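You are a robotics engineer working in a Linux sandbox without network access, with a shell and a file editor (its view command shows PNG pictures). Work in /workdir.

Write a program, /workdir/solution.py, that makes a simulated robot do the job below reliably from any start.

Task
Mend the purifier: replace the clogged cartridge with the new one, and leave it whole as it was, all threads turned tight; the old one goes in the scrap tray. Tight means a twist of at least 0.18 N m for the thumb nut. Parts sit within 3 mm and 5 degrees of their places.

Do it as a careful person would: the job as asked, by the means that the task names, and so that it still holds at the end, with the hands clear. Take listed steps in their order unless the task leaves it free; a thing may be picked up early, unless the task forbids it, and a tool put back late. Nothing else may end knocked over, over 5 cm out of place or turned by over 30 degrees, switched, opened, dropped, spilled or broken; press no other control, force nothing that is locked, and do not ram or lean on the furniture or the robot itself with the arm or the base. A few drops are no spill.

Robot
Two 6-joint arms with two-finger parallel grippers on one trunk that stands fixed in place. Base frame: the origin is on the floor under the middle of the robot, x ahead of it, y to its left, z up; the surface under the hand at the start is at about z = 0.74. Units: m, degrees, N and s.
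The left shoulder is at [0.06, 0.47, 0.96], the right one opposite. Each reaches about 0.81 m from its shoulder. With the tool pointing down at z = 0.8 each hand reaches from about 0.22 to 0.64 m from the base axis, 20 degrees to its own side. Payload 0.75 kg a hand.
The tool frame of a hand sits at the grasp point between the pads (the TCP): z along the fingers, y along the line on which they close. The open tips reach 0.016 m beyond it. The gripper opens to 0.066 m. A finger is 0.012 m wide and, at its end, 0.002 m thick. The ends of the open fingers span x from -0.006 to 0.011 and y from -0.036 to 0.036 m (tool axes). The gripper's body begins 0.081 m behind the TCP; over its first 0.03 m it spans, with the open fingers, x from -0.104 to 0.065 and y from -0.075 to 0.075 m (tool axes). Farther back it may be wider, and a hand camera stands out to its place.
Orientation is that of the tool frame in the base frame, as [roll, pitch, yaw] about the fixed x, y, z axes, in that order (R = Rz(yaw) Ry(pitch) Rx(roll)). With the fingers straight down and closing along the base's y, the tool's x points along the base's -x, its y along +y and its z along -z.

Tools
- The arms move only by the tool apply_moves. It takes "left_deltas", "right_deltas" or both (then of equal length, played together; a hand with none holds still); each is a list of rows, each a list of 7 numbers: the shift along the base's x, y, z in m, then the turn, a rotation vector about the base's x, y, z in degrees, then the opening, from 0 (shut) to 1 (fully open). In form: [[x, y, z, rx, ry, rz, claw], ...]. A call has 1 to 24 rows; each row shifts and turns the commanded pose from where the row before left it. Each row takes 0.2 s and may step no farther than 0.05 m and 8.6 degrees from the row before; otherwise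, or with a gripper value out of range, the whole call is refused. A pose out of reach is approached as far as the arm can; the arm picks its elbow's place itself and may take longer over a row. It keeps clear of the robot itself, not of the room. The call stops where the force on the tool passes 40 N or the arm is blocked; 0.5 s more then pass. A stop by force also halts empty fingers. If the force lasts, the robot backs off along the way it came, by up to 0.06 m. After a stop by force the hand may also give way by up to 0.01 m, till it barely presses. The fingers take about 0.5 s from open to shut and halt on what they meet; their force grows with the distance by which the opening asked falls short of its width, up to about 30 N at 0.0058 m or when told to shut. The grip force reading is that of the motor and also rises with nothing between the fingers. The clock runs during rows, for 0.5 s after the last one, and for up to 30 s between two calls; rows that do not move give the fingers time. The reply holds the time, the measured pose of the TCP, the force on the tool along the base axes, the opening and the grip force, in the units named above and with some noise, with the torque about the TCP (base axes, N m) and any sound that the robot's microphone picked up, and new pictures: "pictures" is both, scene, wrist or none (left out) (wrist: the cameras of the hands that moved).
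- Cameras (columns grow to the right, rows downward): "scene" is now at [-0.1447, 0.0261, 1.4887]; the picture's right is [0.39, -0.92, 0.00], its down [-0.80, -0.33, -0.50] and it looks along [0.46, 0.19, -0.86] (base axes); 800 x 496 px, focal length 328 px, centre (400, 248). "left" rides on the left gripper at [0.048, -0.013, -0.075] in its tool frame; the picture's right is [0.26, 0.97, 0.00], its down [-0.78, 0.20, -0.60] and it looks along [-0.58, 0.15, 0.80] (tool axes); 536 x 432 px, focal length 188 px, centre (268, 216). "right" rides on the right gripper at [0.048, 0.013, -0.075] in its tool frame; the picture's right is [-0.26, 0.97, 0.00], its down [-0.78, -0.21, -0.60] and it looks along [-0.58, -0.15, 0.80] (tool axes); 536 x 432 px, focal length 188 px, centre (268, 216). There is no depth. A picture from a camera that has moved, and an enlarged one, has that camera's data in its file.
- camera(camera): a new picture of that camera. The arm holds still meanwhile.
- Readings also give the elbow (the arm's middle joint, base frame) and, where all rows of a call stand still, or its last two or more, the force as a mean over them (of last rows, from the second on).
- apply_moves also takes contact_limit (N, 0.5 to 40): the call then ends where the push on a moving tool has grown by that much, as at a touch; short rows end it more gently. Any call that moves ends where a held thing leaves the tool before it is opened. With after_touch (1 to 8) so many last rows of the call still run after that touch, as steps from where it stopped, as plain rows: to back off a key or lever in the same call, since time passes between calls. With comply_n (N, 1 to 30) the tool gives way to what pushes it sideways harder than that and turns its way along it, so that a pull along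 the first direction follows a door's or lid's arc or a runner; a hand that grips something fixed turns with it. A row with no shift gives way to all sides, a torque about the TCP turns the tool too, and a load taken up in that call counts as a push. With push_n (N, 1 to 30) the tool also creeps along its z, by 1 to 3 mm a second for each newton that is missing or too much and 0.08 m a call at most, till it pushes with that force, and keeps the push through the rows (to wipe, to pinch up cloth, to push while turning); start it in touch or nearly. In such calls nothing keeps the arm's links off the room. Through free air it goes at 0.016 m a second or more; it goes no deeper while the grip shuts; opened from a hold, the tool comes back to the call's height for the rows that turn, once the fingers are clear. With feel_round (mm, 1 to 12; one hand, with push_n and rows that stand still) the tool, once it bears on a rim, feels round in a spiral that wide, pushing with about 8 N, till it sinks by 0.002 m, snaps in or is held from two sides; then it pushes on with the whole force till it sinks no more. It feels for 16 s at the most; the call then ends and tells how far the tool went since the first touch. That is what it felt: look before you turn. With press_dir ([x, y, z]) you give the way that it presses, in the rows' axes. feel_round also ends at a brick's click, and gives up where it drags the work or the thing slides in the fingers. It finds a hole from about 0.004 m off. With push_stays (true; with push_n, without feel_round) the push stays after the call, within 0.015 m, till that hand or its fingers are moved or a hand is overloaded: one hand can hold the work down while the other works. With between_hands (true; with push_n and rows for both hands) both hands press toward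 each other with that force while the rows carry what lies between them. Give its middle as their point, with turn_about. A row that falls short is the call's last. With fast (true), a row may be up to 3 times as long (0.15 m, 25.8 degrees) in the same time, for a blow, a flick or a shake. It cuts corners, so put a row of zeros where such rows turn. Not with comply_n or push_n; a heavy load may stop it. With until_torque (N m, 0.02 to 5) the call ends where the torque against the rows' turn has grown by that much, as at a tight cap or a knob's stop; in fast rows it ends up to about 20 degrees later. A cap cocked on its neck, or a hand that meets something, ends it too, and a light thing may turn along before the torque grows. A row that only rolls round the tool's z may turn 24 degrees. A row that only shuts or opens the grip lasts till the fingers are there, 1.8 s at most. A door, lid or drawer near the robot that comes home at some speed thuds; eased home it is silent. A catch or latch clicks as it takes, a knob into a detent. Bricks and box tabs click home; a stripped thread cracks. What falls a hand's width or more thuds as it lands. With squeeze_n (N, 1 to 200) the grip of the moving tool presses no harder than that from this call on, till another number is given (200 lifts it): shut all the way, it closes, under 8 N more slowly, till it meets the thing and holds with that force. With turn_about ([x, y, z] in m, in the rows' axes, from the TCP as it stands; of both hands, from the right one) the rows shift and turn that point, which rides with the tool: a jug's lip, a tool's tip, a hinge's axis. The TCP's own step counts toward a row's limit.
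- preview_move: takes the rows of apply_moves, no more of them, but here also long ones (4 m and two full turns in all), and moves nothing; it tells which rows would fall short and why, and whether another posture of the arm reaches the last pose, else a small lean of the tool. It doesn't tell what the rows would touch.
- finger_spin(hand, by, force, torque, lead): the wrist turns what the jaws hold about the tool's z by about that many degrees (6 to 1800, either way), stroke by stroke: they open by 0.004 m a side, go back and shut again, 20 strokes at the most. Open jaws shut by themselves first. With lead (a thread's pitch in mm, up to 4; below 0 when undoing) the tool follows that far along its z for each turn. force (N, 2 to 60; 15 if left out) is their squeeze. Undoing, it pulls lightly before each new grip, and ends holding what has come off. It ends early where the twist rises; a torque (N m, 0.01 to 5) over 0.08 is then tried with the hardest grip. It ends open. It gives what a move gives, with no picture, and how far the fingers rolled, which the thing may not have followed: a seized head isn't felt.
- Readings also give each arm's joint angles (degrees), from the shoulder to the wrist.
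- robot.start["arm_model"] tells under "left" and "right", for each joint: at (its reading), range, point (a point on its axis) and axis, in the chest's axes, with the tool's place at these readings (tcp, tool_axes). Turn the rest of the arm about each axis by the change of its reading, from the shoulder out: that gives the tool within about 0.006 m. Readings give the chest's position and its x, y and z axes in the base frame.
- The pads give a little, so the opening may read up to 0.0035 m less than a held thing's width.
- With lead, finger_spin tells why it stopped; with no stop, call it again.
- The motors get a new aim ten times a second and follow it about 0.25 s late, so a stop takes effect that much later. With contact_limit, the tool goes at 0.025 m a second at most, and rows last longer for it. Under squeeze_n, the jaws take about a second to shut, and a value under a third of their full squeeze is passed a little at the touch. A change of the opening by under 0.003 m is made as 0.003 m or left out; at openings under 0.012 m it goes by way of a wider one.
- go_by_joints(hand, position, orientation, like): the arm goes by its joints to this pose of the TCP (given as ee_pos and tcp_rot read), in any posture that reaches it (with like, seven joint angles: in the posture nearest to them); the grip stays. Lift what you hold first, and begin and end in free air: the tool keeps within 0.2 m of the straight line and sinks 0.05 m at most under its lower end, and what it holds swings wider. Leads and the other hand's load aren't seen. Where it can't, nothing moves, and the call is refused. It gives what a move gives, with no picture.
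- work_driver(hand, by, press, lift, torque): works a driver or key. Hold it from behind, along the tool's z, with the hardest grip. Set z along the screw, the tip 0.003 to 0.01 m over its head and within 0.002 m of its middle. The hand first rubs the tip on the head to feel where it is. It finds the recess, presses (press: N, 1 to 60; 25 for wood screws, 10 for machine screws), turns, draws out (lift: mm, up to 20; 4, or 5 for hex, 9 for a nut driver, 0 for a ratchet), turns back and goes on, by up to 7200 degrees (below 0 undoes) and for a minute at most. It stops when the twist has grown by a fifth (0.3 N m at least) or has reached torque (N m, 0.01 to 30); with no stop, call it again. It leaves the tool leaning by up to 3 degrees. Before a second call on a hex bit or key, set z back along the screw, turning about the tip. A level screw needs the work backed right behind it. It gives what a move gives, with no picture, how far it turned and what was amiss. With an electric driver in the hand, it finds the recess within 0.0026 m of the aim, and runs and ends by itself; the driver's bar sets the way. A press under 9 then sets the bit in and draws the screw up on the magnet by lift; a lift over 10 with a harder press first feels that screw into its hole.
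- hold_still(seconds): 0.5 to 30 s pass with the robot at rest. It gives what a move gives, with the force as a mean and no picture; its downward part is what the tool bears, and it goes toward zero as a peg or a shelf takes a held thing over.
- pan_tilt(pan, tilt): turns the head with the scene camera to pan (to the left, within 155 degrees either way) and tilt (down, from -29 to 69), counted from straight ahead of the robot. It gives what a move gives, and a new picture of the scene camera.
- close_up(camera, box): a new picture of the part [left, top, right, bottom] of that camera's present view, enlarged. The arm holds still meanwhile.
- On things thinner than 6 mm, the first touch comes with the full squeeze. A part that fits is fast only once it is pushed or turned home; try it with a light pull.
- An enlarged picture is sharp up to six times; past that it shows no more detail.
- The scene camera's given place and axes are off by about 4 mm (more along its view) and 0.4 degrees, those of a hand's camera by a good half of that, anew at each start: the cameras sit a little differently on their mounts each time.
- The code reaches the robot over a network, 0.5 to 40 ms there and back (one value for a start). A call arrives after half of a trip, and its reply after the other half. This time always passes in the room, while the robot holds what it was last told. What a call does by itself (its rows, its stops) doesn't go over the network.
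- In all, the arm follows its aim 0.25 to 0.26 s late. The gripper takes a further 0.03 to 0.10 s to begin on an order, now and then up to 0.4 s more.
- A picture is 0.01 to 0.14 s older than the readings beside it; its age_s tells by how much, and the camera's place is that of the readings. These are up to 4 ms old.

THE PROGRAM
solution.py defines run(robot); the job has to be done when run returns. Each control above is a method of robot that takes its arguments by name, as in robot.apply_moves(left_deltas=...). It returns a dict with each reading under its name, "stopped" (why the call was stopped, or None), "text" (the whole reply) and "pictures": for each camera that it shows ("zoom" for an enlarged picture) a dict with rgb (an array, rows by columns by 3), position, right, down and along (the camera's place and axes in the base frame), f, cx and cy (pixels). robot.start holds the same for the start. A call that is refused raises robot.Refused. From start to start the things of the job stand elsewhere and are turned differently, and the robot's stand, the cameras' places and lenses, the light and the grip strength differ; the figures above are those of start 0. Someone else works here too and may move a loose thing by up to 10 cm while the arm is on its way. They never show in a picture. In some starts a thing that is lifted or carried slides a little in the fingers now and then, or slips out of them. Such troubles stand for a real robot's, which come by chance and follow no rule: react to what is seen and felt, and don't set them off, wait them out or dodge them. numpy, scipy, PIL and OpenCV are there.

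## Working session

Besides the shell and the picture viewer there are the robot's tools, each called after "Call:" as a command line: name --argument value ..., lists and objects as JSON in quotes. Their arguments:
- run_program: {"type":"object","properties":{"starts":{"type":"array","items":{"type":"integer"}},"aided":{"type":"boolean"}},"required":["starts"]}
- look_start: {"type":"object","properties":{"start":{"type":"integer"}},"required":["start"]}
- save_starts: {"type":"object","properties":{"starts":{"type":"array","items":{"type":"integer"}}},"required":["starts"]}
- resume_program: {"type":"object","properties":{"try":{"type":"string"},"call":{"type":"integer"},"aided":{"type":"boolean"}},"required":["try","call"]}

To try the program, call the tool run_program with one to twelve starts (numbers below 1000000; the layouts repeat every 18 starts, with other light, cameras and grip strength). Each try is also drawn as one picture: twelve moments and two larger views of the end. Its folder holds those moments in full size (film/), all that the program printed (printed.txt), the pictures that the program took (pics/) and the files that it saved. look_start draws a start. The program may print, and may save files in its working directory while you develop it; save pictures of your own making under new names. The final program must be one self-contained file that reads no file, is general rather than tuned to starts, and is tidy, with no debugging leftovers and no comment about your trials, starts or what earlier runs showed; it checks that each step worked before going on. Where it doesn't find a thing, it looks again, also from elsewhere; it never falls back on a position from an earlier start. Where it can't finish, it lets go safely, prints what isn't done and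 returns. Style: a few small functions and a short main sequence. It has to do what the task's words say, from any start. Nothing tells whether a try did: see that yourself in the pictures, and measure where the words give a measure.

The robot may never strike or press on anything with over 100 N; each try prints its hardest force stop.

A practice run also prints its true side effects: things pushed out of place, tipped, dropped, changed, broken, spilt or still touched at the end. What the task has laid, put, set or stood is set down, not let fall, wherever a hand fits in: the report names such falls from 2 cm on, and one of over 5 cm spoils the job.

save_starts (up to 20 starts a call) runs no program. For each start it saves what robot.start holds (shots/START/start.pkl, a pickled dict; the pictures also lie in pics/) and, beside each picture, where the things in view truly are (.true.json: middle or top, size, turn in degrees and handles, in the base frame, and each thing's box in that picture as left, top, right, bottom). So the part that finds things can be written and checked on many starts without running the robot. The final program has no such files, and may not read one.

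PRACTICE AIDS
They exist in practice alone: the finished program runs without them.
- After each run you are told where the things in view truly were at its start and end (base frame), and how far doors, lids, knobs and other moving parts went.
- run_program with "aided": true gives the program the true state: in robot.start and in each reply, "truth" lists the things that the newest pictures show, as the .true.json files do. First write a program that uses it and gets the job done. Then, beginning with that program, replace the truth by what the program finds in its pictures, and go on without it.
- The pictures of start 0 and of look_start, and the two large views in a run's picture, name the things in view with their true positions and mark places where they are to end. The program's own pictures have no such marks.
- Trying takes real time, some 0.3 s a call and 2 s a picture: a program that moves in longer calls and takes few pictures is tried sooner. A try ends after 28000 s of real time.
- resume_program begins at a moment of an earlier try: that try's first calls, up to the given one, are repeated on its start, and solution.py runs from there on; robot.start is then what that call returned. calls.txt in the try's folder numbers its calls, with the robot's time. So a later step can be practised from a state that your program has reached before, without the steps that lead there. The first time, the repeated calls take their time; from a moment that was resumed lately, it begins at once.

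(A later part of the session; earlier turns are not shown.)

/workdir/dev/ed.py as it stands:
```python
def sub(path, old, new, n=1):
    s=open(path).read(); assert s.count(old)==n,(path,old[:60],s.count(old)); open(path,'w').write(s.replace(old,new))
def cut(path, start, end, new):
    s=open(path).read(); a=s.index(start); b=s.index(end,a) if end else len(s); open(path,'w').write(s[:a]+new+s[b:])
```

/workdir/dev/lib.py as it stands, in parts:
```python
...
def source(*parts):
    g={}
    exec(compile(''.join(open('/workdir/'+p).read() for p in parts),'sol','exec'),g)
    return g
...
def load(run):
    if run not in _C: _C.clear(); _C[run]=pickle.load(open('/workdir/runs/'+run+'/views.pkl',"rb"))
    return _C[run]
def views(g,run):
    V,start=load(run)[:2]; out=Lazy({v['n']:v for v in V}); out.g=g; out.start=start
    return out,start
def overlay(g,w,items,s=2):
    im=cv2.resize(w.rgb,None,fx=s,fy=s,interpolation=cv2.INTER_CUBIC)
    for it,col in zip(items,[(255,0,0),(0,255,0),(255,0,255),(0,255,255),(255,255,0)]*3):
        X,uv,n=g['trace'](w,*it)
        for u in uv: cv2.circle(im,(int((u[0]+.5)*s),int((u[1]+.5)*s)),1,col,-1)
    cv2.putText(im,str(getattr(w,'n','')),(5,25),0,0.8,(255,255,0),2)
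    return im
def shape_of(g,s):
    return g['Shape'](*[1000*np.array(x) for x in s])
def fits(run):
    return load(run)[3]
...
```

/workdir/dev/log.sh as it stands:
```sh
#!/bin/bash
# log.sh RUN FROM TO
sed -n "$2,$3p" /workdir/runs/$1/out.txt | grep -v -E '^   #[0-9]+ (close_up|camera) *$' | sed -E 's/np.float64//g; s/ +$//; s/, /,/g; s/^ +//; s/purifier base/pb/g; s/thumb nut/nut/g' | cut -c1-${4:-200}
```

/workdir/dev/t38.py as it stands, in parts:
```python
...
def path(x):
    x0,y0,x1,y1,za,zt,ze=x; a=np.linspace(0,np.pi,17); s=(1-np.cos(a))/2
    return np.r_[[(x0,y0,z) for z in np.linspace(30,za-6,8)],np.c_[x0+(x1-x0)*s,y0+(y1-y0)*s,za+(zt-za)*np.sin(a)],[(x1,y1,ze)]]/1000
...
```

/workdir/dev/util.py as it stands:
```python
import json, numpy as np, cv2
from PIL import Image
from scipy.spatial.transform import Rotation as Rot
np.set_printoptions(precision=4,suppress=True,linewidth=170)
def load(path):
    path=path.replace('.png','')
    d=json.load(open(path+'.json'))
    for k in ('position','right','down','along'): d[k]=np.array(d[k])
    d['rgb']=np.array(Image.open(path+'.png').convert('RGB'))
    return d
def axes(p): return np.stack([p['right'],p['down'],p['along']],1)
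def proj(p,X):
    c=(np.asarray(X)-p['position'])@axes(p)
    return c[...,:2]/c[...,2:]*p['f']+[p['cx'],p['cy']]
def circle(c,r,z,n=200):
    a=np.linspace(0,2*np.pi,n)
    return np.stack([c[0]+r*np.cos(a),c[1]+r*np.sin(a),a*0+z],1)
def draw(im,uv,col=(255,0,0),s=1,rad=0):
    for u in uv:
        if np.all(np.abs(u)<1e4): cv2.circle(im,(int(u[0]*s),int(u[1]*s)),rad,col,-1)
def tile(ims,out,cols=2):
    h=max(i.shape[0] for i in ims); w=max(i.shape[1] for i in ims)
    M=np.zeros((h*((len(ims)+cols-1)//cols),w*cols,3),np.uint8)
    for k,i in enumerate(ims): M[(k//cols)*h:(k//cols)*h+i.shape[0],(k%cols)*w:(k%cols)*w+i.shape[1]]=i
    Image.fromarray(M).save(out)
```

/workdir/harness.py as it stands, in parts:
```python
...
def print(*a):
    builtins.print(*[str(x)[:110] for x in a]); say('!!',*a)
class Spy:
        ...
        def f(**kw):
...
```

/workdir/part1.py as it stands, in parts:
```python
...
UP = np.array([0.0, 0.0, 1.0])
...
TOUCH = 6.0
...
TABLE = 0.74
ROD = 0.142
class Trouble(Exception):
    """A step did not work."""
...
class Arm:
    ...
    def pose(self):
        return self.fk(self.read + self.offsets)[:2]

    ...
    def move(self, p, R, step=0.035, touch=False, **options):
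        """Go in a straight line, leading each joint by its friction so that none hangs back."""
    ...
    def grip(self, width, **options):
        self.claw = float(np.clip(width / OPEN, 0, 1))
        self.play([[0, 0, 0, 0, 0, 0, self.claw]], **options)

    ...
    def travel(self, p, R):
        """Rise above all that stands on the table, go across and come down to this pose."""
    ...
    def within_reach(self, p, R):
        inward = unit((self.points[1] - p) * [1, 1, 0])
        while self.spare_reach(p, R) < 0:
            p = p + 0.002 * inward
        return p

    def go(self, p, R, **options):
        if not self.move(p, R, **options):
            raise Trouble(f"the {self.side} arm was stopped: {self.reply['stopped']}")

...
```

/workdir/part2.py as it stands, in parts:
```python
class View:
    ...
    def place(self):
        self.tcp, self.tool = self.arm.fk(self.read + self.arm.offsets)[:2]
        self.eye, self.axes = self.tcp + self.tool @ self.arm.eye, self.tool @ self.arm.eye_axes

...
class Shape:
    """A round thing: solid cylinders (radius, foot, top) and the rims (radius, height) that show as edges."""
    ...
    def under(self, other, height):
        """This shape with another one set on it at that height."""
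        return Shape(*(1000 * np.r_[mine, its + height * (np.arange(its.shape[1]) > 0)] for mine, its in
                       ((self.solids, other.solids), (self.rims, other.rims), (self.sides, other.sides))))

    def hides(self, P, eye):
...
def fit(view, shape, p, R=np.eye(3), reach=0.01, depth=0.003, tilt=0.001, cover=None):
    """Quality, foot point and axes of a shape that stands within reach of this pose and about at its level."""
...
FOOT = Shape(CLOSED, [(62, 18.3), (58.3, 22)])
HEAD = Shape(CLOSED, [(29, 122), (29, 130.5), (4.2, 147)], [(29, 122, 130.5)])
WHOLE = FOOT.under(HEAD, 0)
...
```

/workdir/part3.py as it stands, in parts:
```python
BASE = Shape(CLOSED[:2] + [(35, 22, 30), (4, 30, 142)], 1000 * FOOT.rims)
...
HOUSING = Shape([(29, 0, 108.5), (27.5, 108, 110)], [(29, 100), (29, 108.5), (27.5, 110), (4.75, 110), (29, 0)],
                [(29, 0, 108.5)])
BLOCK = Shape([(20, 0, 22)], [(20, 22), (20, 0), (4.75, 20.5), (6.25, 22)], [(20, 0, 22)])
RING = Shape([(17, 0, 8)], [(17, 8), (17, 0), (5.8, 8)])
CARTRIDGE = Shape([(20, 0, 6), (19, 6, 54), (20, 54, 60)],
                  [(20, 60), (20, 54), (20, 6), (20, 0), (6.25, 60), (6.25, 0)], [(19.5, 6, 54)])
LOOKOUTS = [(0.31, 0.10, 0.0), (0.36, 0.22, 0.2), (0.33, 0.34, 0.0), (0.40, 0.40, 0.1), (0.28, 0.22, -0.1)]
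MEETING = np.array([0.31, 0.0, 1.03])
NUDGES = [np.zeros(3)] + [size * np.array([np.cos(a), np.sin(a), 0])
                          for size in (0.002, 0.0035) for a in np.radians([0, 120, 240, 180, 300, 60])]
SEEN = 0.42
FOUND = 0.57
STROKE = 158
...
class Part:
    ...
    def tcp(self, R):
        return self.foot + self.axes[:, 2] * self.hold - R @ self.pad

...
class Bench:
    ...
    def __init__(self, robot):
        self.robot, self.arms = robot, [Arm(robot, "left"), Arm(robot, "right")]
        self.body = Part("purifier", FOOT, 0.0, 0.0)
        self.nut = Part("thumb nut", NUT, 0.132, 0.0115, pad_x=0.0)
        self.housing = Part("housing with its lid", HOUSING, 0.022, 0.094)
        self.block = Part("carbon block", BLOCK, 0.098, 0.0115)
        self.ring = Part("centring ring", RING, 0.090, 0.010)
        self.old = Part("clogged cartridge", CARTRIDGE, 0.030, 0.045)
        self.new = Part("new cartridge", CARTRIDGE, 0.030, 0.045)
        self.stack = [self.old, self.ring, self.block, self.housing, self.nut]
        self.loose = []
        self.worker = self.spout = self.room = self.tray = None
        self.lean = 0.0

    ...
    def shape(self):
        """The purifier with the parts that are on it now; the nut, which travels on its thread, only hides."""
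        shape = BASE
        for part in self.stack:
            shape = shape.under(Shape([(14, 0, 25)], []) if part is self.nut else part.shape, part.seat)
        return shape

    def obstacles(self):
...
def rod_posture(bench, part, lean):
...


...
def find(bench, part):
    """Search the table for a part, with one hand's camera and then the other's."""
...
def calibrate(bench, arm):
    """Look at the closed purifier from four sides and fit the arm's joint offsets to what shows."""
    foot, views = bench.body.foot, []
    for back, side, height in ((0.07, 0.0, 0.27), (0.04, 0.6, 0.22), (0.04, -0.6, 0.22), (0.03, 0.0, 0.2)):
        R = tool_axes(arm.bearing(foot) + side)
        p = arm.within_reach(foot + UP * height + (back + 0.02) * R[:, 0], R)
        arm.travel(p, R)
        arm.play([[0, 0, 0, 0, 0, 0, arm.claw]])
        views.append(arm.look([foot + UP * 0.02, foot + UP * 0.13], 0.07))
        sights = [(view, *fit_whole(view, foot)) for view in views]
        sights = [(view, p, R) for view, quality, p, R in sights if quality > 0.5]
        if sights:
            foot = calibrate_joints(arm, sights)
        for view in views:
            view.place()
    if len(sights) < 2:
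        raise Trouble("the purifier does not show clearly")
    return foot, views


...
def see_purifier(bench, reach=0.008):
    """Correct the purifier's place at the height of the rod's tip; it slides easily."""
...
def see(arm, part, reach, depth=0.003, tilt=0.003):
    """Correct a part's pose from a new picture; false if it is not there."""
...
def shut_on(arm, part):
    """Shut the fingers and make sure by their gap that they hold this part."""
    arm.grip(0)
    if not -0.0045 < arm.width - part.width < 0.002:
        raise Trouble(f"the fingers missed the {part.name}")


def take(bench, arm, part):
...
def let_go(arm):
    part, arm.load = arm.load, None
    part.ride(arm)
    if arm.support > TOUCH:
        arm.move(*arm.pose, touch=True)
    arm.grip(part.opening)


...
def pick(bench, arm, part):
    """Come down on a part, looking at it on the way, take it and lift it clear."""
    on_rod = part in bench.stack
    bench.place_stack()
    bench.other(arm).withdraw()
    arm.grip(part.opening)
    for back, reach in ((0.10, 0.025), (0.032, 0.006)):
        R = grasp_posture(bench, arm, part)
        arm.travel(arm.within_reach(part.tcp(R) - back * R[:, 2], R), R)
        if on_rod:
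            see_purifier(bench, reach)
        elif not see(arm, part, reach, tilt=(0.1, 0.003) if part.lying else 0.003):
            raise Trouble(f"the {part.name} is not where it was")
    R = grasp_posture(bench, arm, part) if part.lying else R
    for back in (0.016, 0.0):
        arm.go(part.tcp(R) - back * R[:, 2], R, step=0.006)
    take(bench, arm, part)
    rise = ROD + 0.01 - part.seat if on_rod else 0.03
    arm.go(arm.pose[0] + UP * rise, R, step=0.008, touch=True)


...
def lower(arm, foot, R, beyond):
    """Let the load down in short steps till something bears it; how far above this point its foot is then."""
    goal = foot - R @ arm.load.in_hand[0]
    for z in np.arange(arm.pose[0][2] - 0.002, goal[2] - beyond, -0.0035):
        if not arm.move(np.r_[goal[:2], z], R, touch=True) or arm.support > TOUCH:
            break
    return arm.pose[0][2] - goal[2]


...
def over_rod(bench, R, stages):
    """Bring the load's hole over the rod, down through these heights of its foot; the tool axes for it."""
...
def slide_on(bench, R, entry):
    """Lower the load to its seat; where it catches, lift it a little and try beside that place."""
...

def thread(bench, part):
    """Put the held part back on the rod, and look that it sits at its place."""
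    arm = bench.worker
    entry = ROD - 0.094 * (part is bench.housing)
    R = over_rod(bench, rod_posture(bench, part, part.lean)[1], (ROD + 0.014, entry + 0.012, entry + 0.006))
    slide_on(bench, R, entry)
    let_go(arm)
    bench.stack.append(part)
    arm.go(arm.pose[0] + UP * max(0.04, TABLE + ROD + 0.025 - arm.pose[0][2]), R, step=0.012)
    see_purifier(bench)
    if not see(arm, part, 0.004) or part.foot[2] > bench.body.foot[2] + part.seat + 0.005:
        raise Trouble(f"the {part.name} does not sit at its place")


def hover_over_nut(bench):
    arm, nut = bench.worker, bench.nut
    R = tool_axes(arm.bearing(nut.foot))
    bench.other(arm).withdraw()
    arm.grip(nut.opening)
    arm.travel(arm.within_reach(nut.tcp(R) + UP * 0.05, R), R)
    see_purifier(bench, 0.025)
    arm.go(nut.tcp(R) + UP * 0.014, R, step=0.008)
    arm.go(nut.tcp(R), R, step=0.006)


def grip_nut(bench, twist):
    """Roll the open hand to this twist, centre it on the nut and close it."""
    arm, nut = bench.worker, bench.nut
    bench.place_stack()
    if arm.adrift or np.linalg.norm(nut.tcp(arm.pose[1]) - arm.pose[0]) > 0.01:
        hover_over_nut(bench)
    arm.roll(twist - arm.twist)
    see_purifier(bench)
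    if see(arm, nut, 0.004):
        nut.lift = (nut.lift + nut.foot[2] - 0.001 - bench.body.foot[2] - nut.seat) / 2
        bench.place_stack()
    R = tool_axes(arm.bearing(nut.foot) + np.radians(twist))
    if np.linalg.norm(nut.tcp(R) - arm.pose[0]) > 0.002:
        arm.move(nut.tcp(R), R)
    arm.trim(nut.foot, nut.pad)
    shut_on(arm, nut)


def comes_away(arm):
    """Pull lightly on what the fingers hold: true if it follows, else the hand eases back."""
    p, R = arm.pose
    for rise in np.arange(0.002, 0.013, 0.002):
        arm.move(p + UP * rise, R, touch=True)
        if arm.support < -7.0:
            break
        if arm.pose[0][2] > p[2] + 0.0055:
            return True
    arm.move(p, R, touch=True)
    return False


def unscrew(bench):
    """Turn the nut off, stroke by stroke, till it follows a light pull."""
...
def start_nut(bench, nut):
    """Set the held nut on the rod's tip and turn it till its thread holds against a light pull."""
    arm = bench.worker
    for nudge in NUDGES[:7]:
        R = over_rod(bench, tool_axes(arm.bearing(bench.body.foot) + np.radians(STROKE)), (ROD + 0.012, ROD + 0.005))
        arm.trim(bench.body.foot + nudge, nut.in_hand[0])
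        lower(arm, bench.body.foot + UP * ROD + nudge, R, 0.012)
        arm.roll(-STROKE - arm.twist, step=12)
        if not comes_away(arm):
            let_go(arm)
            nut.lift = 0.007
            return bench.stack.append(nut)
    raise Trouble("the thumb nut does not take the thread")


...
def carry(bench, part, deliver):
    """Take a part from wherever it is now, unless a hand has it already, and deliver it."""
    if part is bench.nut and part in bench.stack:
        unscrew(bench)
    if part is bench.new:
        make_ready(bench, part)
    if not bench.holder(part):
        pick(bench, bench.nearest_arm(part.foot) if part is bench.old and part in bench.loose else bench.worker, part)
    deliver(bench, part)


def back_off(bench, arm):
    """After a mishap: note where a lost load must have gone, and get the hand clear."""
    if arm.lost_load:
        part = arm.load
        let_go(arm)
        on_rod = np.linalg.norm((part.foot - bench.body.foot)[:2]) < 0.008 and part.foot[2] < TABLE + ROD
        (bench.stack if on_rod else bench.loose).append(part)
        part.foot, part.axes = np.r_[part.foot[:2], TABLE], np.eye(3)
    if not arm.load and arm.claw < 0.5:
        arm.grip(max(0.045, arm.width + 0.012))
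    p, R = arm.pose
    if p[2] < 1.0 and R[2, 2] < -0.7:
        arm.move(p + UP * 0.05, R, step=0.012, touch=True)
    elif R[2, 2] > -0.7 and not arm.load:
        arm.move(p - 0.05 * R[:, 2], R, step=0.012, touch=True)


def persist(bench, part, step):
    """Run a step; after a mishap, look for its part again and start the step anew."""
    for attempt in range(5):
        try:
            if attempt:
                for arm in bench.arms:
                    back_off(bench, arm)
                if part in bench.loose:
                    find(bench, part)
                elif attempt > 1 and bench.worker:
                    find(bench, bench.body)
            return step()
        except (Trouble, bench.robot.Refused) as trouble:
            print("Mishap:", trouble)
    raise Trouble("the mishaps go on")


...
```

```bash
cd /workdir && for r in 109 113 117; do n=$(grep -n '^> pick.*thumb' runs/012_start$r/out.txt | head -1 | cut -d: -f1); bash dev/log.sh 012_start$r $((n+4)) $((n+16)) 130; done; n=$(grep -n 'does not sit' runs/012_start117/out.txt | head -1 | cut -d: -f1); bash dev/log.sh 012_start117 $((n-12)) $((n)) 130;  n=$(grep -n 'does not see' runs/012_start111/out.txt | head -1 | cut -d: -f1); bash dev/log.sh 012_start111 $((n-14)) $((n+20)) 130
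```

```text
#530 t=653.6 l p=[329.1,281.8,118.8] F=[-0.6,-0.1,1.9] Mz=0.0 j4=123.0 j7=1.9 w=0.043
fit@531 q=0.54 moved=[-0.6,-0.5,-1.6] at=[329.7,280.7,-2.7] axis=[0.2,-0.4,1000.0]
#532 t=655.2 l p=[329.9,281.0,49.3] F=[-0.4,0.0,1.6] Mz=-0.01 j4=125.4 j7=1.8 w=0.043
fit@533 q=0.53 moved=[0.9,-0.0,-0.1] at=[330.6,280.6,-2.8] axis=[0.0,-0.4,1000.0]
#534 t=656.6 l p=[330.9,280.2,34.6] F=[0.4,-0.6,1.3] Mz=-0.02 j4=125.5 j7=1.7 w=0.043
#535 t=657.9 l p=[332.0,279.7,18.4] F=[0.0,-1.3,2.7] Mz=0.0 j4=125.6 j7=1.8 w=0.043
> take  left nut
#536 t=658.8 l p=[332.2,280.1,18.2] F=[0.4,0.4,11.9] Mz=-0.03 j4=125.6 j7=2.1 w=0.0268
< take ([1.7,-0.0,21.0],[-6.8,2.2,-1000.0])
#537 t=660.8 l p=[334.2,278.7,49.8] F=[0.0,0.0,-3.7] Mz=-0.05 j4=124.8 j7=2.0 w=0.0268
> start_nut  nut
#513 t=593.7 l p=[299.6,370.5,117.3] F=[0.6,-1.1,1.8] Mz=-0.02 j4=137.5 j7=-0.7 w=0.0429
fit@514 q=0.53 moved=[0.3,0.4,-0.9] at=[299.7,370.4,-3.0] axis=[-0.1,-0.4,1000.0]
#515 t=595.3 l p=[301.7,369.9,49.0] F=[-0.4,-0.8,1.3] Mz=0.04 j4=140.6 j7=-0.4 w=0.0429
fit@516 q=0.52 moved=[-0.2,-0.4,1.4] at=[299.6,369.9,-1.7] axis=[-0.3,-0.9,1000.0]
#517 t=596.7 l p=[299.7,370.5,34.8] F=[0.8,0.8,-0.3] Mz=0.02 j4=141.2 j7=0.2 w=0.0429
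#518 t=598.0 l p=[299.2,369.8,20.2] F=[0.7,-0.4,1.1] Mz=-0.03 j4=141.5 j7=-0.3 w=0.0429
> take  left nut
#519 t=598.9 l p=[299.5,370.0,19.9] F=[0.6,0.5,6.0] Mz=0.06 j4=141.6 j7=-0.8 w=0.0261
< take ([-0.0,0.0,21.5],[-4.1,-0.4,-1000.0])
#520 t=600.9 l p=[301.8,368.6,52.3] F=[-0.7,-0.8,-4.4] Mz=-0.03 j4=140.9 j7=-1.8 w=0.0261
> start_nut  nut
#586 t=690.8 r p=[379.9,-550.8,120.2] F=[0.8,0.7,1.8] Mz=-0.01 j4=122.8 j7=0.0 w=0.043
fit@587 q=0.54 moved=[0.3,-0.4,-2.7] at=[380.5,-551.8,-5.3] axis=[0.2,0.3,1000.0]
#588 t=692.6 r p=[380.3,-551.3,47.0] F=[0.6,0.3,2.0] Mz=0.02 j4=125.9 j7=-0.1 w=0.043
fit@589 q=0.54 moved=[0.3,0.4,1.9] at=[380.8,-551.4,-3.4] axis=[0.3,0.5,1000.0]
#590 t=694.0 r p=[381.1,-551.0,33.7] F=[0.5,-0.4,2.1] Mz=0.0 j4=125.9 j7=-0.2 w=0.043
#591 t=695.3 r p=[380.2,-550.9,17.4] F=[0.0,0.0,2.1] Mz=0.02 j4=126.1 j7=-0.4 w=0.043
> take  right nut
#592 t=696.2 r p=[380.1,-550.8,17.3] F=[-1.0,0.5,0.9] Mz=0.01 j4=126.1 j7=-0.4 w=0.0268
< take ([-0.9,-0.0,20.8],[1.0,1.9,-1000.0])
#593 t=697.7 r p=[382.5,-551.6,49.2] F=[-1.0,-0.4,-3.8] Mz=-0.01 j4=125.7 j7=0.4 w=0.0268
> start_nut  nut
#542 t=639.8 r p=[437.0,-119.1,132.7] F=[0.6,0.6,2.8] Mz=-0.01 j4=70.5 j7=-59.5 w=0.0564
#543 t=640.7 r p=[437.6,-120.0,128.4] F=[-0.5,0.7,1.4] Mz=0.03 j4=70.9 j7=-59.5 w=0.0564
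#544 t=641.6 r p=[437.7,-120.0,127.2] F=[0.2,-0.5,1.9] Mz=0.01 j4=71.1 j7=-59.5 w=0.0564
#545 t=642.5 r p=[437.5,-120.0,125.7] F=[-0.7,-1.0,13.1] Mz=-0.01 j4=71.4 j7=-59.4 w=0.0564
< lower (2.6,[437.8,-123.7,20.5],[3.4,-0.3,102.6])
#546 t=643.4 r p=[437.4,-120.0,125.9] F=[-3.8,-4.4,1.8] Mz=-0.01 j4=71.3 j7=-59.4 w=0.0564
#547 t=645.2 r p=[437.4,-120.0,125.9] F=[-2.2,-2.6,-0.2] Mz=-0.02 j4=71.3 j7=-59.4 w=0.066
#548 t=647.1 r p=[438.7,-119.5,166.7] F=[0.2,0.6,-1.7] Mz=0.02 j4=67.2 j7=-59.7 w=0.066
fit@549 q=0.47 moved=[0.5,-0.5,1.6] at=[438.2,-124.3,0.1] axis=[1.9,1.8,1000.0]
fit@550 q=0.40 moved=[0.2,-0.3,0.8] at=[438.7,-124.3,22.9] axis=[0.6,-0.4,1000.0]
!! Mishap: the housing with its lid does not sit at its place
#246 t=291.6 l p=[320.2,23.0,100.6] F=[-0.1,-0.7,0.9] Mz=0.01 j4=72.8 j7=76.0 w=0.0556
#247 t=292.9 l p=[321.0,22.1,85.9] F=[0.7,-0.3,1.2] Mz=0.0 j4=73.1 j7=76.0 w=0.0556
> take  left clogged cartridge
#248 t=294.4 l p=[320.9,22.2,85.4] F=[-0.8,1.0,5.0] Mz=0.0 j4=73.1 j7=75.7 w=0.0372
< take ([3.2,0.0,55.8],[0.9,-0.3,-1000.0])
#249 t=298.3 l p=[321.0,22.3,205.2] F=[1.2,-1.6,-2.3] Mz=0.0 j4=62.1 j7=76.1 w=0.0372
> scrap  clogged cartridge
> hand_over  left
#250 t=299.0 r p=[277.6,-342.6,323.8] F=[0.8,-0.4,-0.3] Mz=-0.03 j4=110.4 j7=28.9 w=0.066
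#251 t=304.4 l p=[311.9,25.5,284.1] F=[3.5,-2.6,-2.8] Mz=-0.11 j4=116.5 j7=-44.7 w=0.0372
#252 t=305.7 l p=[311.8,25.6,288.6] F=[3.0,-2.8,-1.7] Mz=-0.14 j4=119.5 j7=-50.4 w=0.0372
#253 t=311.0 r p=[304.6,-134.2,281.3] F=[3.7,1.8,-1.8] Mz=0.14 j4=135.0 j7=34.6 w=0.066
fit@254 q=0.34 moved=[12.2,3.8,3.8] at=[320.9,33.6,292.5] axis=[-6.5,-999.1,-41.4]
!! Mishap: the right hand does not see the clogged cartridge that it is to take
> back_off  left
> back_off  right
#255 t=313.2 r p=[306.2,-183.2,282.8] F=[3.6,1.3,-1.9] Mz=-0.15 j4=138.9 j7=35.7 w=0.066
> scrap  clogged cartridge
> hand_over  left
#256 t=318.5 r p=[279.1,-339.8,321.8] F=[2.8,1.8,2.0] Mz=-0.01 j4=110.0 j7=28.8 w=0.066
#257 t=319.2 r p=[279.1,-339.8,321.7] F=[3.3,1.0,2.3] Mz=-0.01 j4=110.0 j7=28.8 w=0.066
#258 t=320.2 l p=[312.3,25.9,287.8] F=[0.1,-0.3,0.9] Mz=0.07 j4=119.7 j7=-51.1 w=0.0372
#259 t=325.5 r p=[308.0,-134.1,280.4] F=[3.8,2.1,-1.8] Mz=0.13 j4=134.2 j7=35.4 w=0.066
fit@260 q=0.63 moved=[9.5,14.8,-0.3] at=[318.5,44.9,287.5] axis=[16.6,-999.8,-9.1]
#261 t=327.1 r p=[318.6,-70.6,281.0] F=[-3.3,-2.0,0.7] Mz=0.09 j4=124.3 j7=35.5 w=0.066
fit@262 q=0.63 moved=[-0.5,2.3,0.8] at=[318.0,47.2,288.4] axis=[23.5,-999.1,-35.8]
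#263 t=328.5 r p=[319.4,-38.3,280.8] F=[-2.1,-1.6,0.7] Mz=0.11 j4=119.3 j7=34.6 w=0.066
fit@264 q=0.62 moved=[0.0,0.1,-0.0] at=[318.1,47.2,288.3] axis=[22.6,-999.1,-36.8]
#265 t=329.9 r p=[321.4,-22.8,282.5] F=[-2.9,-3.0,0.4] Mz=0.12 j4=116.6 j7=35.0 w=0.066
#266 t=331.2 r p=[318.2,-7.6,283.6] F=[-2.3,-2.6,0.1] Mz=0.09 j4=114.8 j7=34.6 w=0.066
> take  right clogged cartridge
```

```bash
cd /workdir && cat > dev/t30.py <<'E'
from lib import *
g=source('part1.py','part2.py','part3.py'); globals().update({k:v for k,v in g.items() if k[0]!='_'})
ims=[]
for run,n in (('012_start111',254),('012_start117',550),('012_start117',549)):
    W,_=views(g,run); f=[f for f in fits(run) if f['n']==n][0]; S=shape_of(g,f['shape'])
    out=fit(W[n],S,f['p'],f['R'],*f['args']); print(n,f['out'][0],out[0],out[1]-f['p'])
    if n==550: print(fit(W[n],S,f['p'],f['R'],*f['args'],cover=(BASE,f['p']-[0,0,.022],np.eye(3)))[0])
    ims.append(overlay(g,W[n],[(S,*out[1:])],1))
tile(ims,'pics/a.png',3)
E
python dev/t30.py
```

```text
254 0.33544341081384854 0.6157708003451585 [ 0.0099  0.0157 -0.0001]
550 0.40413715374482884 0.4071065849354344 [ 0.0002 -0.0003  0.0008]
0.34113745487736186
549 0.47149359163975674 0.47062375446951327 [ 0.0005 -0.0005  0.0016]
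```

View /workdir/pics/a.png

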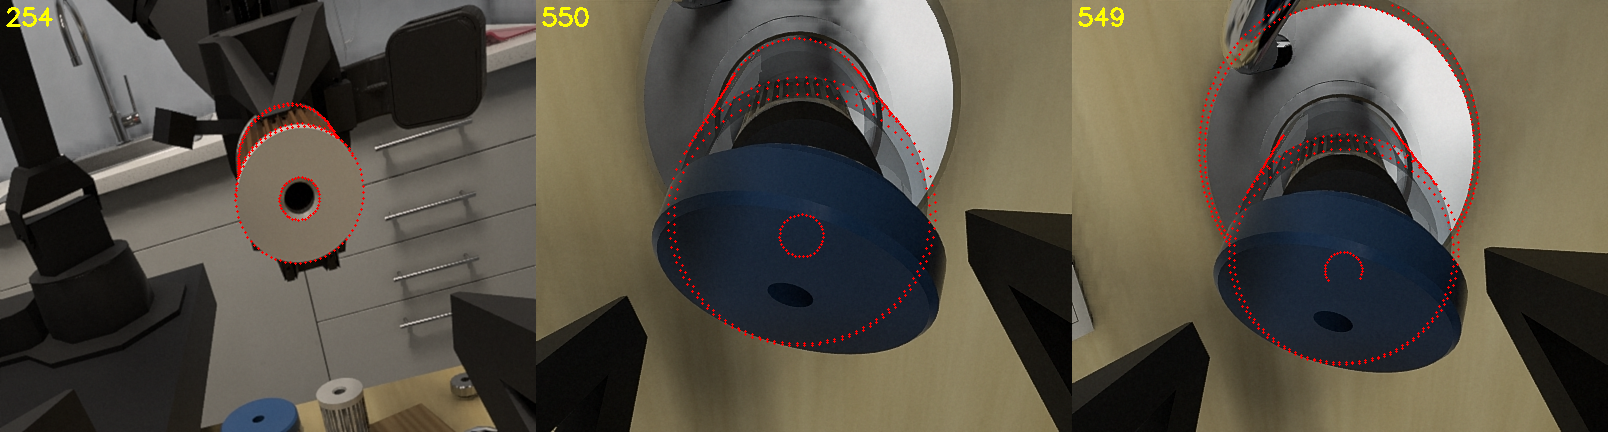

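```bash
cd /workdir && n=$(grep -n 'does not sit' runs/012_start117/out.txt | head -1 | cut -d: -f1); bash dev/log.sh 012_start117 $((n-34)) $((n-12)) 130 | sed 's/ j4=.*w=/ w=/'; bash dev/log.sh 012_start117 $((n+1)) $((n+42)) 130 | sed 's/ j4=.*w=/ w=/'; python - <<'E'
import pickle
V=pickle.load(open('/workdir/runs/012_start117/views.pkl','rb'))[0]
for v in V:
    if 520<v['n']<580: print(v['n'],[(t['name'][:7],t['centre'],t['tilt']) for t in v['truth'] if t['name'] in('housing lid','clear housing','carbon block')])
E
```

```text
#528 t=626.0 r p=[437.8,-120.2,264.0] F=[-5.3,-4.9,-3.2] Mz=-0.04 w=0.0564
> see_held right
fit@529 q=0.83 moved=[0.9,1.5,-0.4] at=[439.0,-122.9,161.3] axis=[-1.0,1.6,1000.0]
< see_held ([3.4,-0.3,102.6],[4.1,5.3,-1000.0])
fit@530 q=0.59 moved=[-1.1,-0.5,-0.5] at=[437.6,-125.3,-1.4] axis=[0.7,0.7,1000.0]
#531 t=627.9 r p=[436.7,-121.5,252.1] F=[4.1,3.2,0.0] Mz=0.0 w=0.0564
fit@532 q=0.56 moved=[-0.0,-0.1,-0.4] at=[437.6,-125.3,-1.8] axis=[0.1,0.5,1000.0]
#533 t=632.0 r p=[437.9,-122.0,162.7] F=[1.4,0.0,0.7] Mz=0.04 w=0.0564
fit@534 q=0.60 moved=[0.1,1.4,0.2] at=[437.8,-123.8,-1.5] axis=[0.1,0.8,1000.0]
#535 t=633.4 r p=[437.6,-120.3,155.1] F=[0.8,0.5,0.8] Mz=-0.02 w=0.0564
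< over_rod ([0.5,0.3,53.9],[('pb',[0.426,-0.132,0.811],-139.0,0),('new cartridge',[0.432,-0.126,0.8],143.0,180),('nut',[0.373,-0.5
> lower right
#536 t=634.3 r p=[438.0,-119.1,152.8] F=[-0.9,-1.6,0.3] Mz=-0.03 w=0.0564
#537 t=635.2 r p=[437.7,-119.4,149.7] F=[3.1,3.9,-0.6] Mz=0.02 w=0.0564
#538 t=636.1 r p=[438.3,-118.9,149.5] F=[3.2,3.0,-0.7] Mz=-0.02 w=0.0564
#539 t=637.0 r p=[437.8,-118.9,142.6] F=[-0.3,-0.4,1.3] Mz=0.01 w=0.0564
#540 t=637.9 r p=[438.1,-118.5,141.0] F=[3.9,3.2,-1.4] Mz=0.01 w=0.0564
#541 t=638.8 r p=[437.0,-119.0,135.7] F=[1.6,0.5,0.4] Mz=0.03 w=0.0564
#542 t=639.8 r p=[437.0,-119.1,132.7] F=[0.6,0.6,2.8] Mz=-0.01 w=0.0564
> back_off  left
> back_off  right
#551 t=649.5 r p=[439.5,-118.4,216.5] F=[0.5,1.2,-2.4] Mz=0.01 w=0.066
> pick  right housing with its lid
#552 t=650.2 r p=[439.5,-118.4,216.8] F=[0.8,0.8,-1.9] Mz=-0.06 w=0.066
#553 t=651.1 r p=[435.9,-121.5,225.7] F=[3.7,2.7,-1.1] Mz=0.0 w=0.066
fit@554 q=0.44 moved=[-0.1,-0.7,0.8] at=[438.4,-124.7,0.9] axis=[0.9,3.0,1000.0]
#555 t=652.9 r p=[437.2,-120.3,159.7] F=[0.6,1.1,2.2] Mz=-0.01 w=0.066
fit@556 q=0.48 moved=[-0.2,0.4,-0.3] at=[438.3,-123.9,0.5] axis=[1.6,1.7,1000.0]
#557 t=654.5 r p=[438.2,-121.1,143.7] F=[1.1,0.8,1.2] Mz=0.02 w=0.066
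#558 t=655.8 r p=[438.8,-121.2,126.7] F=[1.7,0.1,1.8] Mz=-0.01 w=0.066
> take  right housing with its lid
#559 t=657.2 r p=[438.9,-121.1,126.0] F=[-2.2,-2.6,4.5] Mz=0.01 w=0.0564
< take ([2.1,0.5,103.4],[3.6,-5.4,-1000.0])
#560 t=661.3 r p=[439.6,-121.3,251.2] F=[-4.0,-2.5,-3.6] Mz=-0.01 w=0.0564
> thread  housing with its lid
> over_rod
#561 t=662.6 r p=[439.1,-121.7,270.2] F=[0.0,0.1,-3.9] Mz=0.05 w=0.0564
> see_held right
fit@562 q=0.38 moved=[-0.2,0.3,2.6] at=[438.3,-124.2,169.4] axis=[13.7,23.1,999.6]
< see_held ([2.1,0.5,103.4],[3.6,-5.4,-1000.0])
fit@563 q=0.59 moved=[-0.9,-1.6,-1.7] at=[437.7,-125.4,-1.2] axis=[0.6,0.5,1000.0]
#564 t=664.4 r p=[438.2,-123.8,254.8] F=[7.1,5.9,0.2] Mz=0.04 w=0.0564
fit@565 q=0.61 moved=[-0.1,-0.0,-0.5] at=[437.7,-125.3,-1.7] axis=[0.3,0.3,1000.0]
#566 t=668.5 r p=[437.0,-121.8,164.5] F=[1.2,0.4,0.8] Mz=-0.03 w=0.0564
fit@567 q=0.61 moved=[0.3,1.4,0.1] at=[438.0,-123.9,-1.5] axis=[-0.4,0.7,1000.0]
#568 t=669.8 r p=[437.3,-121.6,156.0] F=[0.4,1.2,0.5] Mz=0.0 w=0.0564
< over_rod ([-0.1,-0.3,54.1],[('pb',[0.426,-0.132,0.811],-139.0,0),('new cartridge',[0.432,-0.126,0.8],143.0,180),('nut',[0.373,-0
> lower right
#569 t=670.7 r p=[437.5,-121.2,153.3] F=[1.5,0.5,1.1] Mz=0.02 w=0.0564
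#570 t=671.6 r p=[438.8,-120.3,151.8] F=[0.3,0.7,1.0] Mz=0.01 w=0.0564
#571 t=672.5 r p=[437.0,-121.3,146.5] F=[0.4,-0.1,-0.1] Mz=0.02 w=0.0564
#572 t=673.4 r p=[437.4,-120.9,143.6] F=[-5.0,-2.7,-2.0] Mz=0.0 w=0.0564
#573 t=674.3 r p=[438.4,-122.2,138.9] F=[2.0,1.6,0.0] Mz=-0.02 w=0.0564
#574 t=675.3 r p=[438.5,-122.0,137.1] F=[-4.4,-4.1,-1.4] Mz=-0.02 w=0.0564
#575 t=676.2 r p=[437.7,-122.0,131.3] F=[-2.3,-2.3,-0.5] Mz=0.0 w=0.0564
522 [('carbon ', [0.432, -0.127, 0.849], 0), ('clear h', [0.294, -0.292, 0.79], 0), ('housing', [0.294, -0.292, 0.842], 0)]
529 [('carbon ', [0.432, -0.127, 0.849], 0), ('clear h', [0.433, -0.124, 0.95], 0), ('housing', [0.433, -0.124, 1.002], 0)]
530 [('carbon ', [0.432, -0.127, 0.849], 0), ('clear h', [0.433, -0.124, 0.95], 0), ('housing', [0.433, -0.124, 1.002], 0)]
532 [('carbon ', [0.432, -0.127, 0.849], 0), ('clear h', [0.432, -0.126, 0.938], 1), ('housing', [0.432, -0.125, 0.99], 1)]
534 [('carbon ', [0.432, -0.127, 0.849], 0), ('clear h', [0.433, -0.127, 0.849], 0), ('housing', [0.433, -0.127, 0.901], 0)]
549 [('carbon ', [0.432, -0.127, 0.849], 0), ('clear h', [0.432, -0.126, 0.812], 0), ('housing', [0.433, -0.124, 0.88], 38)]
550 [('carbon ', [0.432, -0.127, 0.849], 0), ('clear h', [0.432, -0.126, 0.812], 0), ('housing', [0.433, -0.124, 0.88], 38)]
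554 [('carbon ', [0.432, -0.127, 0.849], 0), ('clear h', [0.432, -0.126, 0.812], 0), ('housing', [0.433, -0.124, 0.88], 38)]
556 [('carbon ', [0.432, -0.127, 0.849], 0), ('clear h', [0.432, -0.126, 0.812], 0), ('housing', [0.433, -0.124, 0.88], 38)]
562 [('carbon ', [0.432, -0.127, 0.849], 0), ('clear h', [0.433, -0.125, 0.956], 2), ('housing', [0.432, -0.126, 1.014], 23)]
563 [('carbon ', [0.432, -0.127, 0.849], 0), ('clear h', [0.433, -0.125, 0.956], 2), ('housing', [0.432, -0.126, 1.014], 23)]
565 [('carbon ', [0.432, -0.127, 0.849], 0), ('clear h', [0.433, -0.127, 0.941], 1), ('housing', [0.431, -0.129, 0.998], 22)]
567 [('carbon ', [0.432, -0.127, 0.849], 0), ('clear h', [0.432, -0.126, 0.851], 1), ('housing', [0.429, -0.128, 0.908], 22)]
```

```bash
cd /workdir && python - <<'E'
import sys; sys.path.insert(0,'dev')
from ed import *
sub('part3.py','FOUND = 0.57','FOUND = 0.6')
sub('part2.py','(4.2, 147)','(4.1, 147)')
sub('part3.py','(4.75, 20.5), (6.25, 22)]','(4.75, 20.5), (6.4, 22)]')
sub('part3.py','(6.25, 60), (6.25, 0)]','(6.4, 60), (6.4, 0)]')
sub('part3.py','''NUDGES = [np.zeros(3)] + [size * np.array([np.cos(a), np.sin(a), 0])
                          for size in (0.002, 0.0035) for a in np.radians([0, 120, 240, 180, 300, 60])]''',
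'''NUDGES = [0.0007 * np.sqrt(k) * np.array([np.cos(2.4 * k), np.sin(2.4 * k), 0]) for k in range(16)]''')
sub('part3.py','NUT, 0.132, 0.0115, pad_x=0.0)','NUT, 0.132, 0.0125, pad_x=0.0)')
sub('part3.py','RING, 0.090, 0.010)','RING, 0.090, 0.009)')
sub('part3.py','''        """The purifier with the parts that are on it now; the nut, which travels on its thread, only hides."""
        shape = BASE
        for part in self.stack:
            shape = shape.under(Shape([(14, 0, 25)], []) if part is self.nut else part.shape, part.seat)
        return shape
''','''        """The purifier with the parts that are on it now; those that have play on the rod only hide its edges."""
        shape = BASE
        for part in self.stack:
            solid = Shape([1000 * np.array([part.radius, 0, part.height + 0.01 * (part is self.nut)])], [])
            shape = shape.under(HOUSING if part is self.housing else solid, part.seat)
        return shape
''')
sub('part3.py','for view, quality, p, R in sights if quality > 0.5]','for view, quality, p, R in sights if quality > FOUND]')
sub('part3.py','''    arm.grip(0)
    if not -0.0045''','''    if arm.support > TOUCH:
        raise Trouble(f"the fingers bear on something before they have the {part.name}")
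    arm.grip(0)
    if not -0.0045''')
sub('part3.py','''    for back in (0.016, 0.0):
        arm.go(part.tcp(R) - back * R[:, 2], R, step=0.006)
    take(bench, arm, part)''','''    for back in (0.016, 0.004, 0.0):
        arm.go(part.tcp(R) - back * R[:, 2], R, step=0.006)
    take(bench, arm, part)''')
cut('part3.py','''    goal = foot - R @ arm.load.in_hand[0]
    for z in''','''    return arm.pose[0][2] - goal[2]''','''    goal, z = foot - R @ arm.load.in_hand[0], arm.pose[0][2]
    while z > goal[2] - beyond and arm.support < TOUCH:
        z -= 0.0025 if arm.support < 0.6 * TOUCH else 0.001
        if not arm.move(np.r_[goal[:2], z], R, touch=True):
            break
''')
cut('part3.py','def thread(bench, part):','def hover_over_nut','''def is_seated(bench, part):
    """Look from over the rod whether a part sits at its place."""
    arm = bench.worker
    R = rod_posture(bench, part, bench.lean)[1]
    arm.travel(arm.within_reach(bench.body.foot + UP * (ROD + 0.03) - R @ part.pad, R), R)
    see_purifier(bench, 0.025)
    seat = part.foot[2]
    return see(arm, part, 0.004) and part.foot[2] < seat + 0.004


def thread(bench, part):
    """Put the held part back on the rod, and look that it sits at its place."""
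    arm = bench.worker
    entry = ROD - 0.094 * (part is bench.housing)
    R = over_rod(bench, rod_posture(bench, part, part.lean)[1], (ROD + 0.014, entry + 0.012, entry + 0.006))
    slide_on(bench, R, entry)
    let_go(arm)
    bench.stack.append(part)
    arm.go(arm.pose[0] + UP * max(0.03, TABLE + ROD + 0.025 - arm.pose[0][2]), R, step=0.012)
    if not is_seated(bench, part):
        raise Trouble(f"the {part.name} does not sit at its place")


''')
sub('part3.py','nut.foot[2] - 0.001 - bench.body.foot[2]','nut.foot[2] - bench.body.foot[2]')
sub('part3.py','for rise in np.arange(0.002, 0.013, 0.002):','for rise in np.arange(0.001, 0.013, 0.0015):')
sub('part3.py','for nudge in NUDGES[:7]:','for nudge in NUDGES[::2]:')
sub('part3.py','''    if part is bench.nut and part in bench.stack:
        unscrew(bench)
''','''    if deliver is thread and part in bench.stack and is_seated(bench, part):
        return
    if part is bench.nut and part in bench.stack:
        unscrew(bench)
''')
sub('part3.py','part.foot[2] < TABLE + ROD\n','part.foot[2] < TABLE + ROD + 0.012\n')
sub('part3.py','''                if part in bench.loose:
                    find(bench, part)
                elif attempt > 1 and bench.worker:
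                    find(bench, bench.body)
''','''                if part in bench.loose:
                    find(bench, part)
                elif attempt > 1 and bench.worker:
                    find(bench, bench.body)
                if attempt > 2 and part in bench.stack and not is_seated(bench, part):
                    bench.stack.remove(part)
                    bench.loose.append(part)
                    find(bench, part)
''')
E
cat part1.py part2.py part3.py harness.py > solution.py; python dev/undefined.py; grep -n "'> \|_wrap" harness.py | head -30
```

```text
unused set() lines 1250 long [536]
48:def _wrap(name,show=False,quiet=False):
51:        if not quiet: say(f'> {name}',*[getattr(x,'name',None) or getattr(x,'side','') if isinstance(x,(Part,Arm)) else '' for x in a])
60:for _n in 'find_tray survey pick hand_over set_down scrap thread unscrew start_nut tighten back_off hover_over_nut'.split(): _wrap(_n)
61:_wrap('comes_away',lambda r,a:r)
62:_wrap('see_held',lambda r,a:(mm(a.load.in_hand[0]),mm(a.load.in_hand[1][:,2])))
63:_wrap('find',lambda r,b,p:(p.foot,p.axes[:,2]))
64:_wrap('fit_whole',lambda r,v,n:(v.n,round(r[0],2),r[1],r[2][:,2]),True)
65:_wrap('calibrate',lambda r,b,a:(r[0],np.degrees(a.offsets)))
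66:_wrap('calibrate_camera',lambda r,a:(mm(a.eye-a.given_eye)))
67:_wrap('free_spot',lambda r,b,*_:(r,np.degrees(b.lean)))
68:_wrap('tray_middle',lambda r,v:r)
69:_wrap('lower',lambda r,a,foot,*_:(mm(r),mm(foot-[0,0,TABLE]),mm(a.load.in_hand[0])))
70:_wrap('over_rod',lambda r,b,*_:(mm(b.worker.pose[0]+b.worker.pose[1]@b.worker.load.in_hand[0]-b.body.foot),tru(('thumb nut','new cartridge','purifier base'))))
71:_wrap('take',lambda r,b,a,p:(mm(p.in_hand[0]),mm(p.in_hand[1][:,2])))
72:_wrap('grip_nut',lambda r,b,t:(mm(b.worker.pose[0]-b.nut.tcp(b.worker.pose[1])),mm(b.nut.lift),tru(('thumb nut','purifier base'))))
```

```bash
cd /workdir && ls && ls runs | tail -5 && wc -l part1.py part2.py part3.py harness.py solution.py && python dev/undefined.py; ls resume.txt
```

```text
dev
harness.py
mont.py
out.txt
part1.py
part1_v3.py
part2.py
part2_v3.py
part3.py
part3_v3.py
pics
runs
shots
solution.py
start0
tail.py
012_start116
012_start117
012_start118
012_start119
013_start109
   253 part1.py
   309 part2.py
   688 part3.py
    81 harness.py
  1331 solution.py
  2662 total
unused set() lines 1250 long [536]ls: cannot access 'resume.txt': No such file or directory
```

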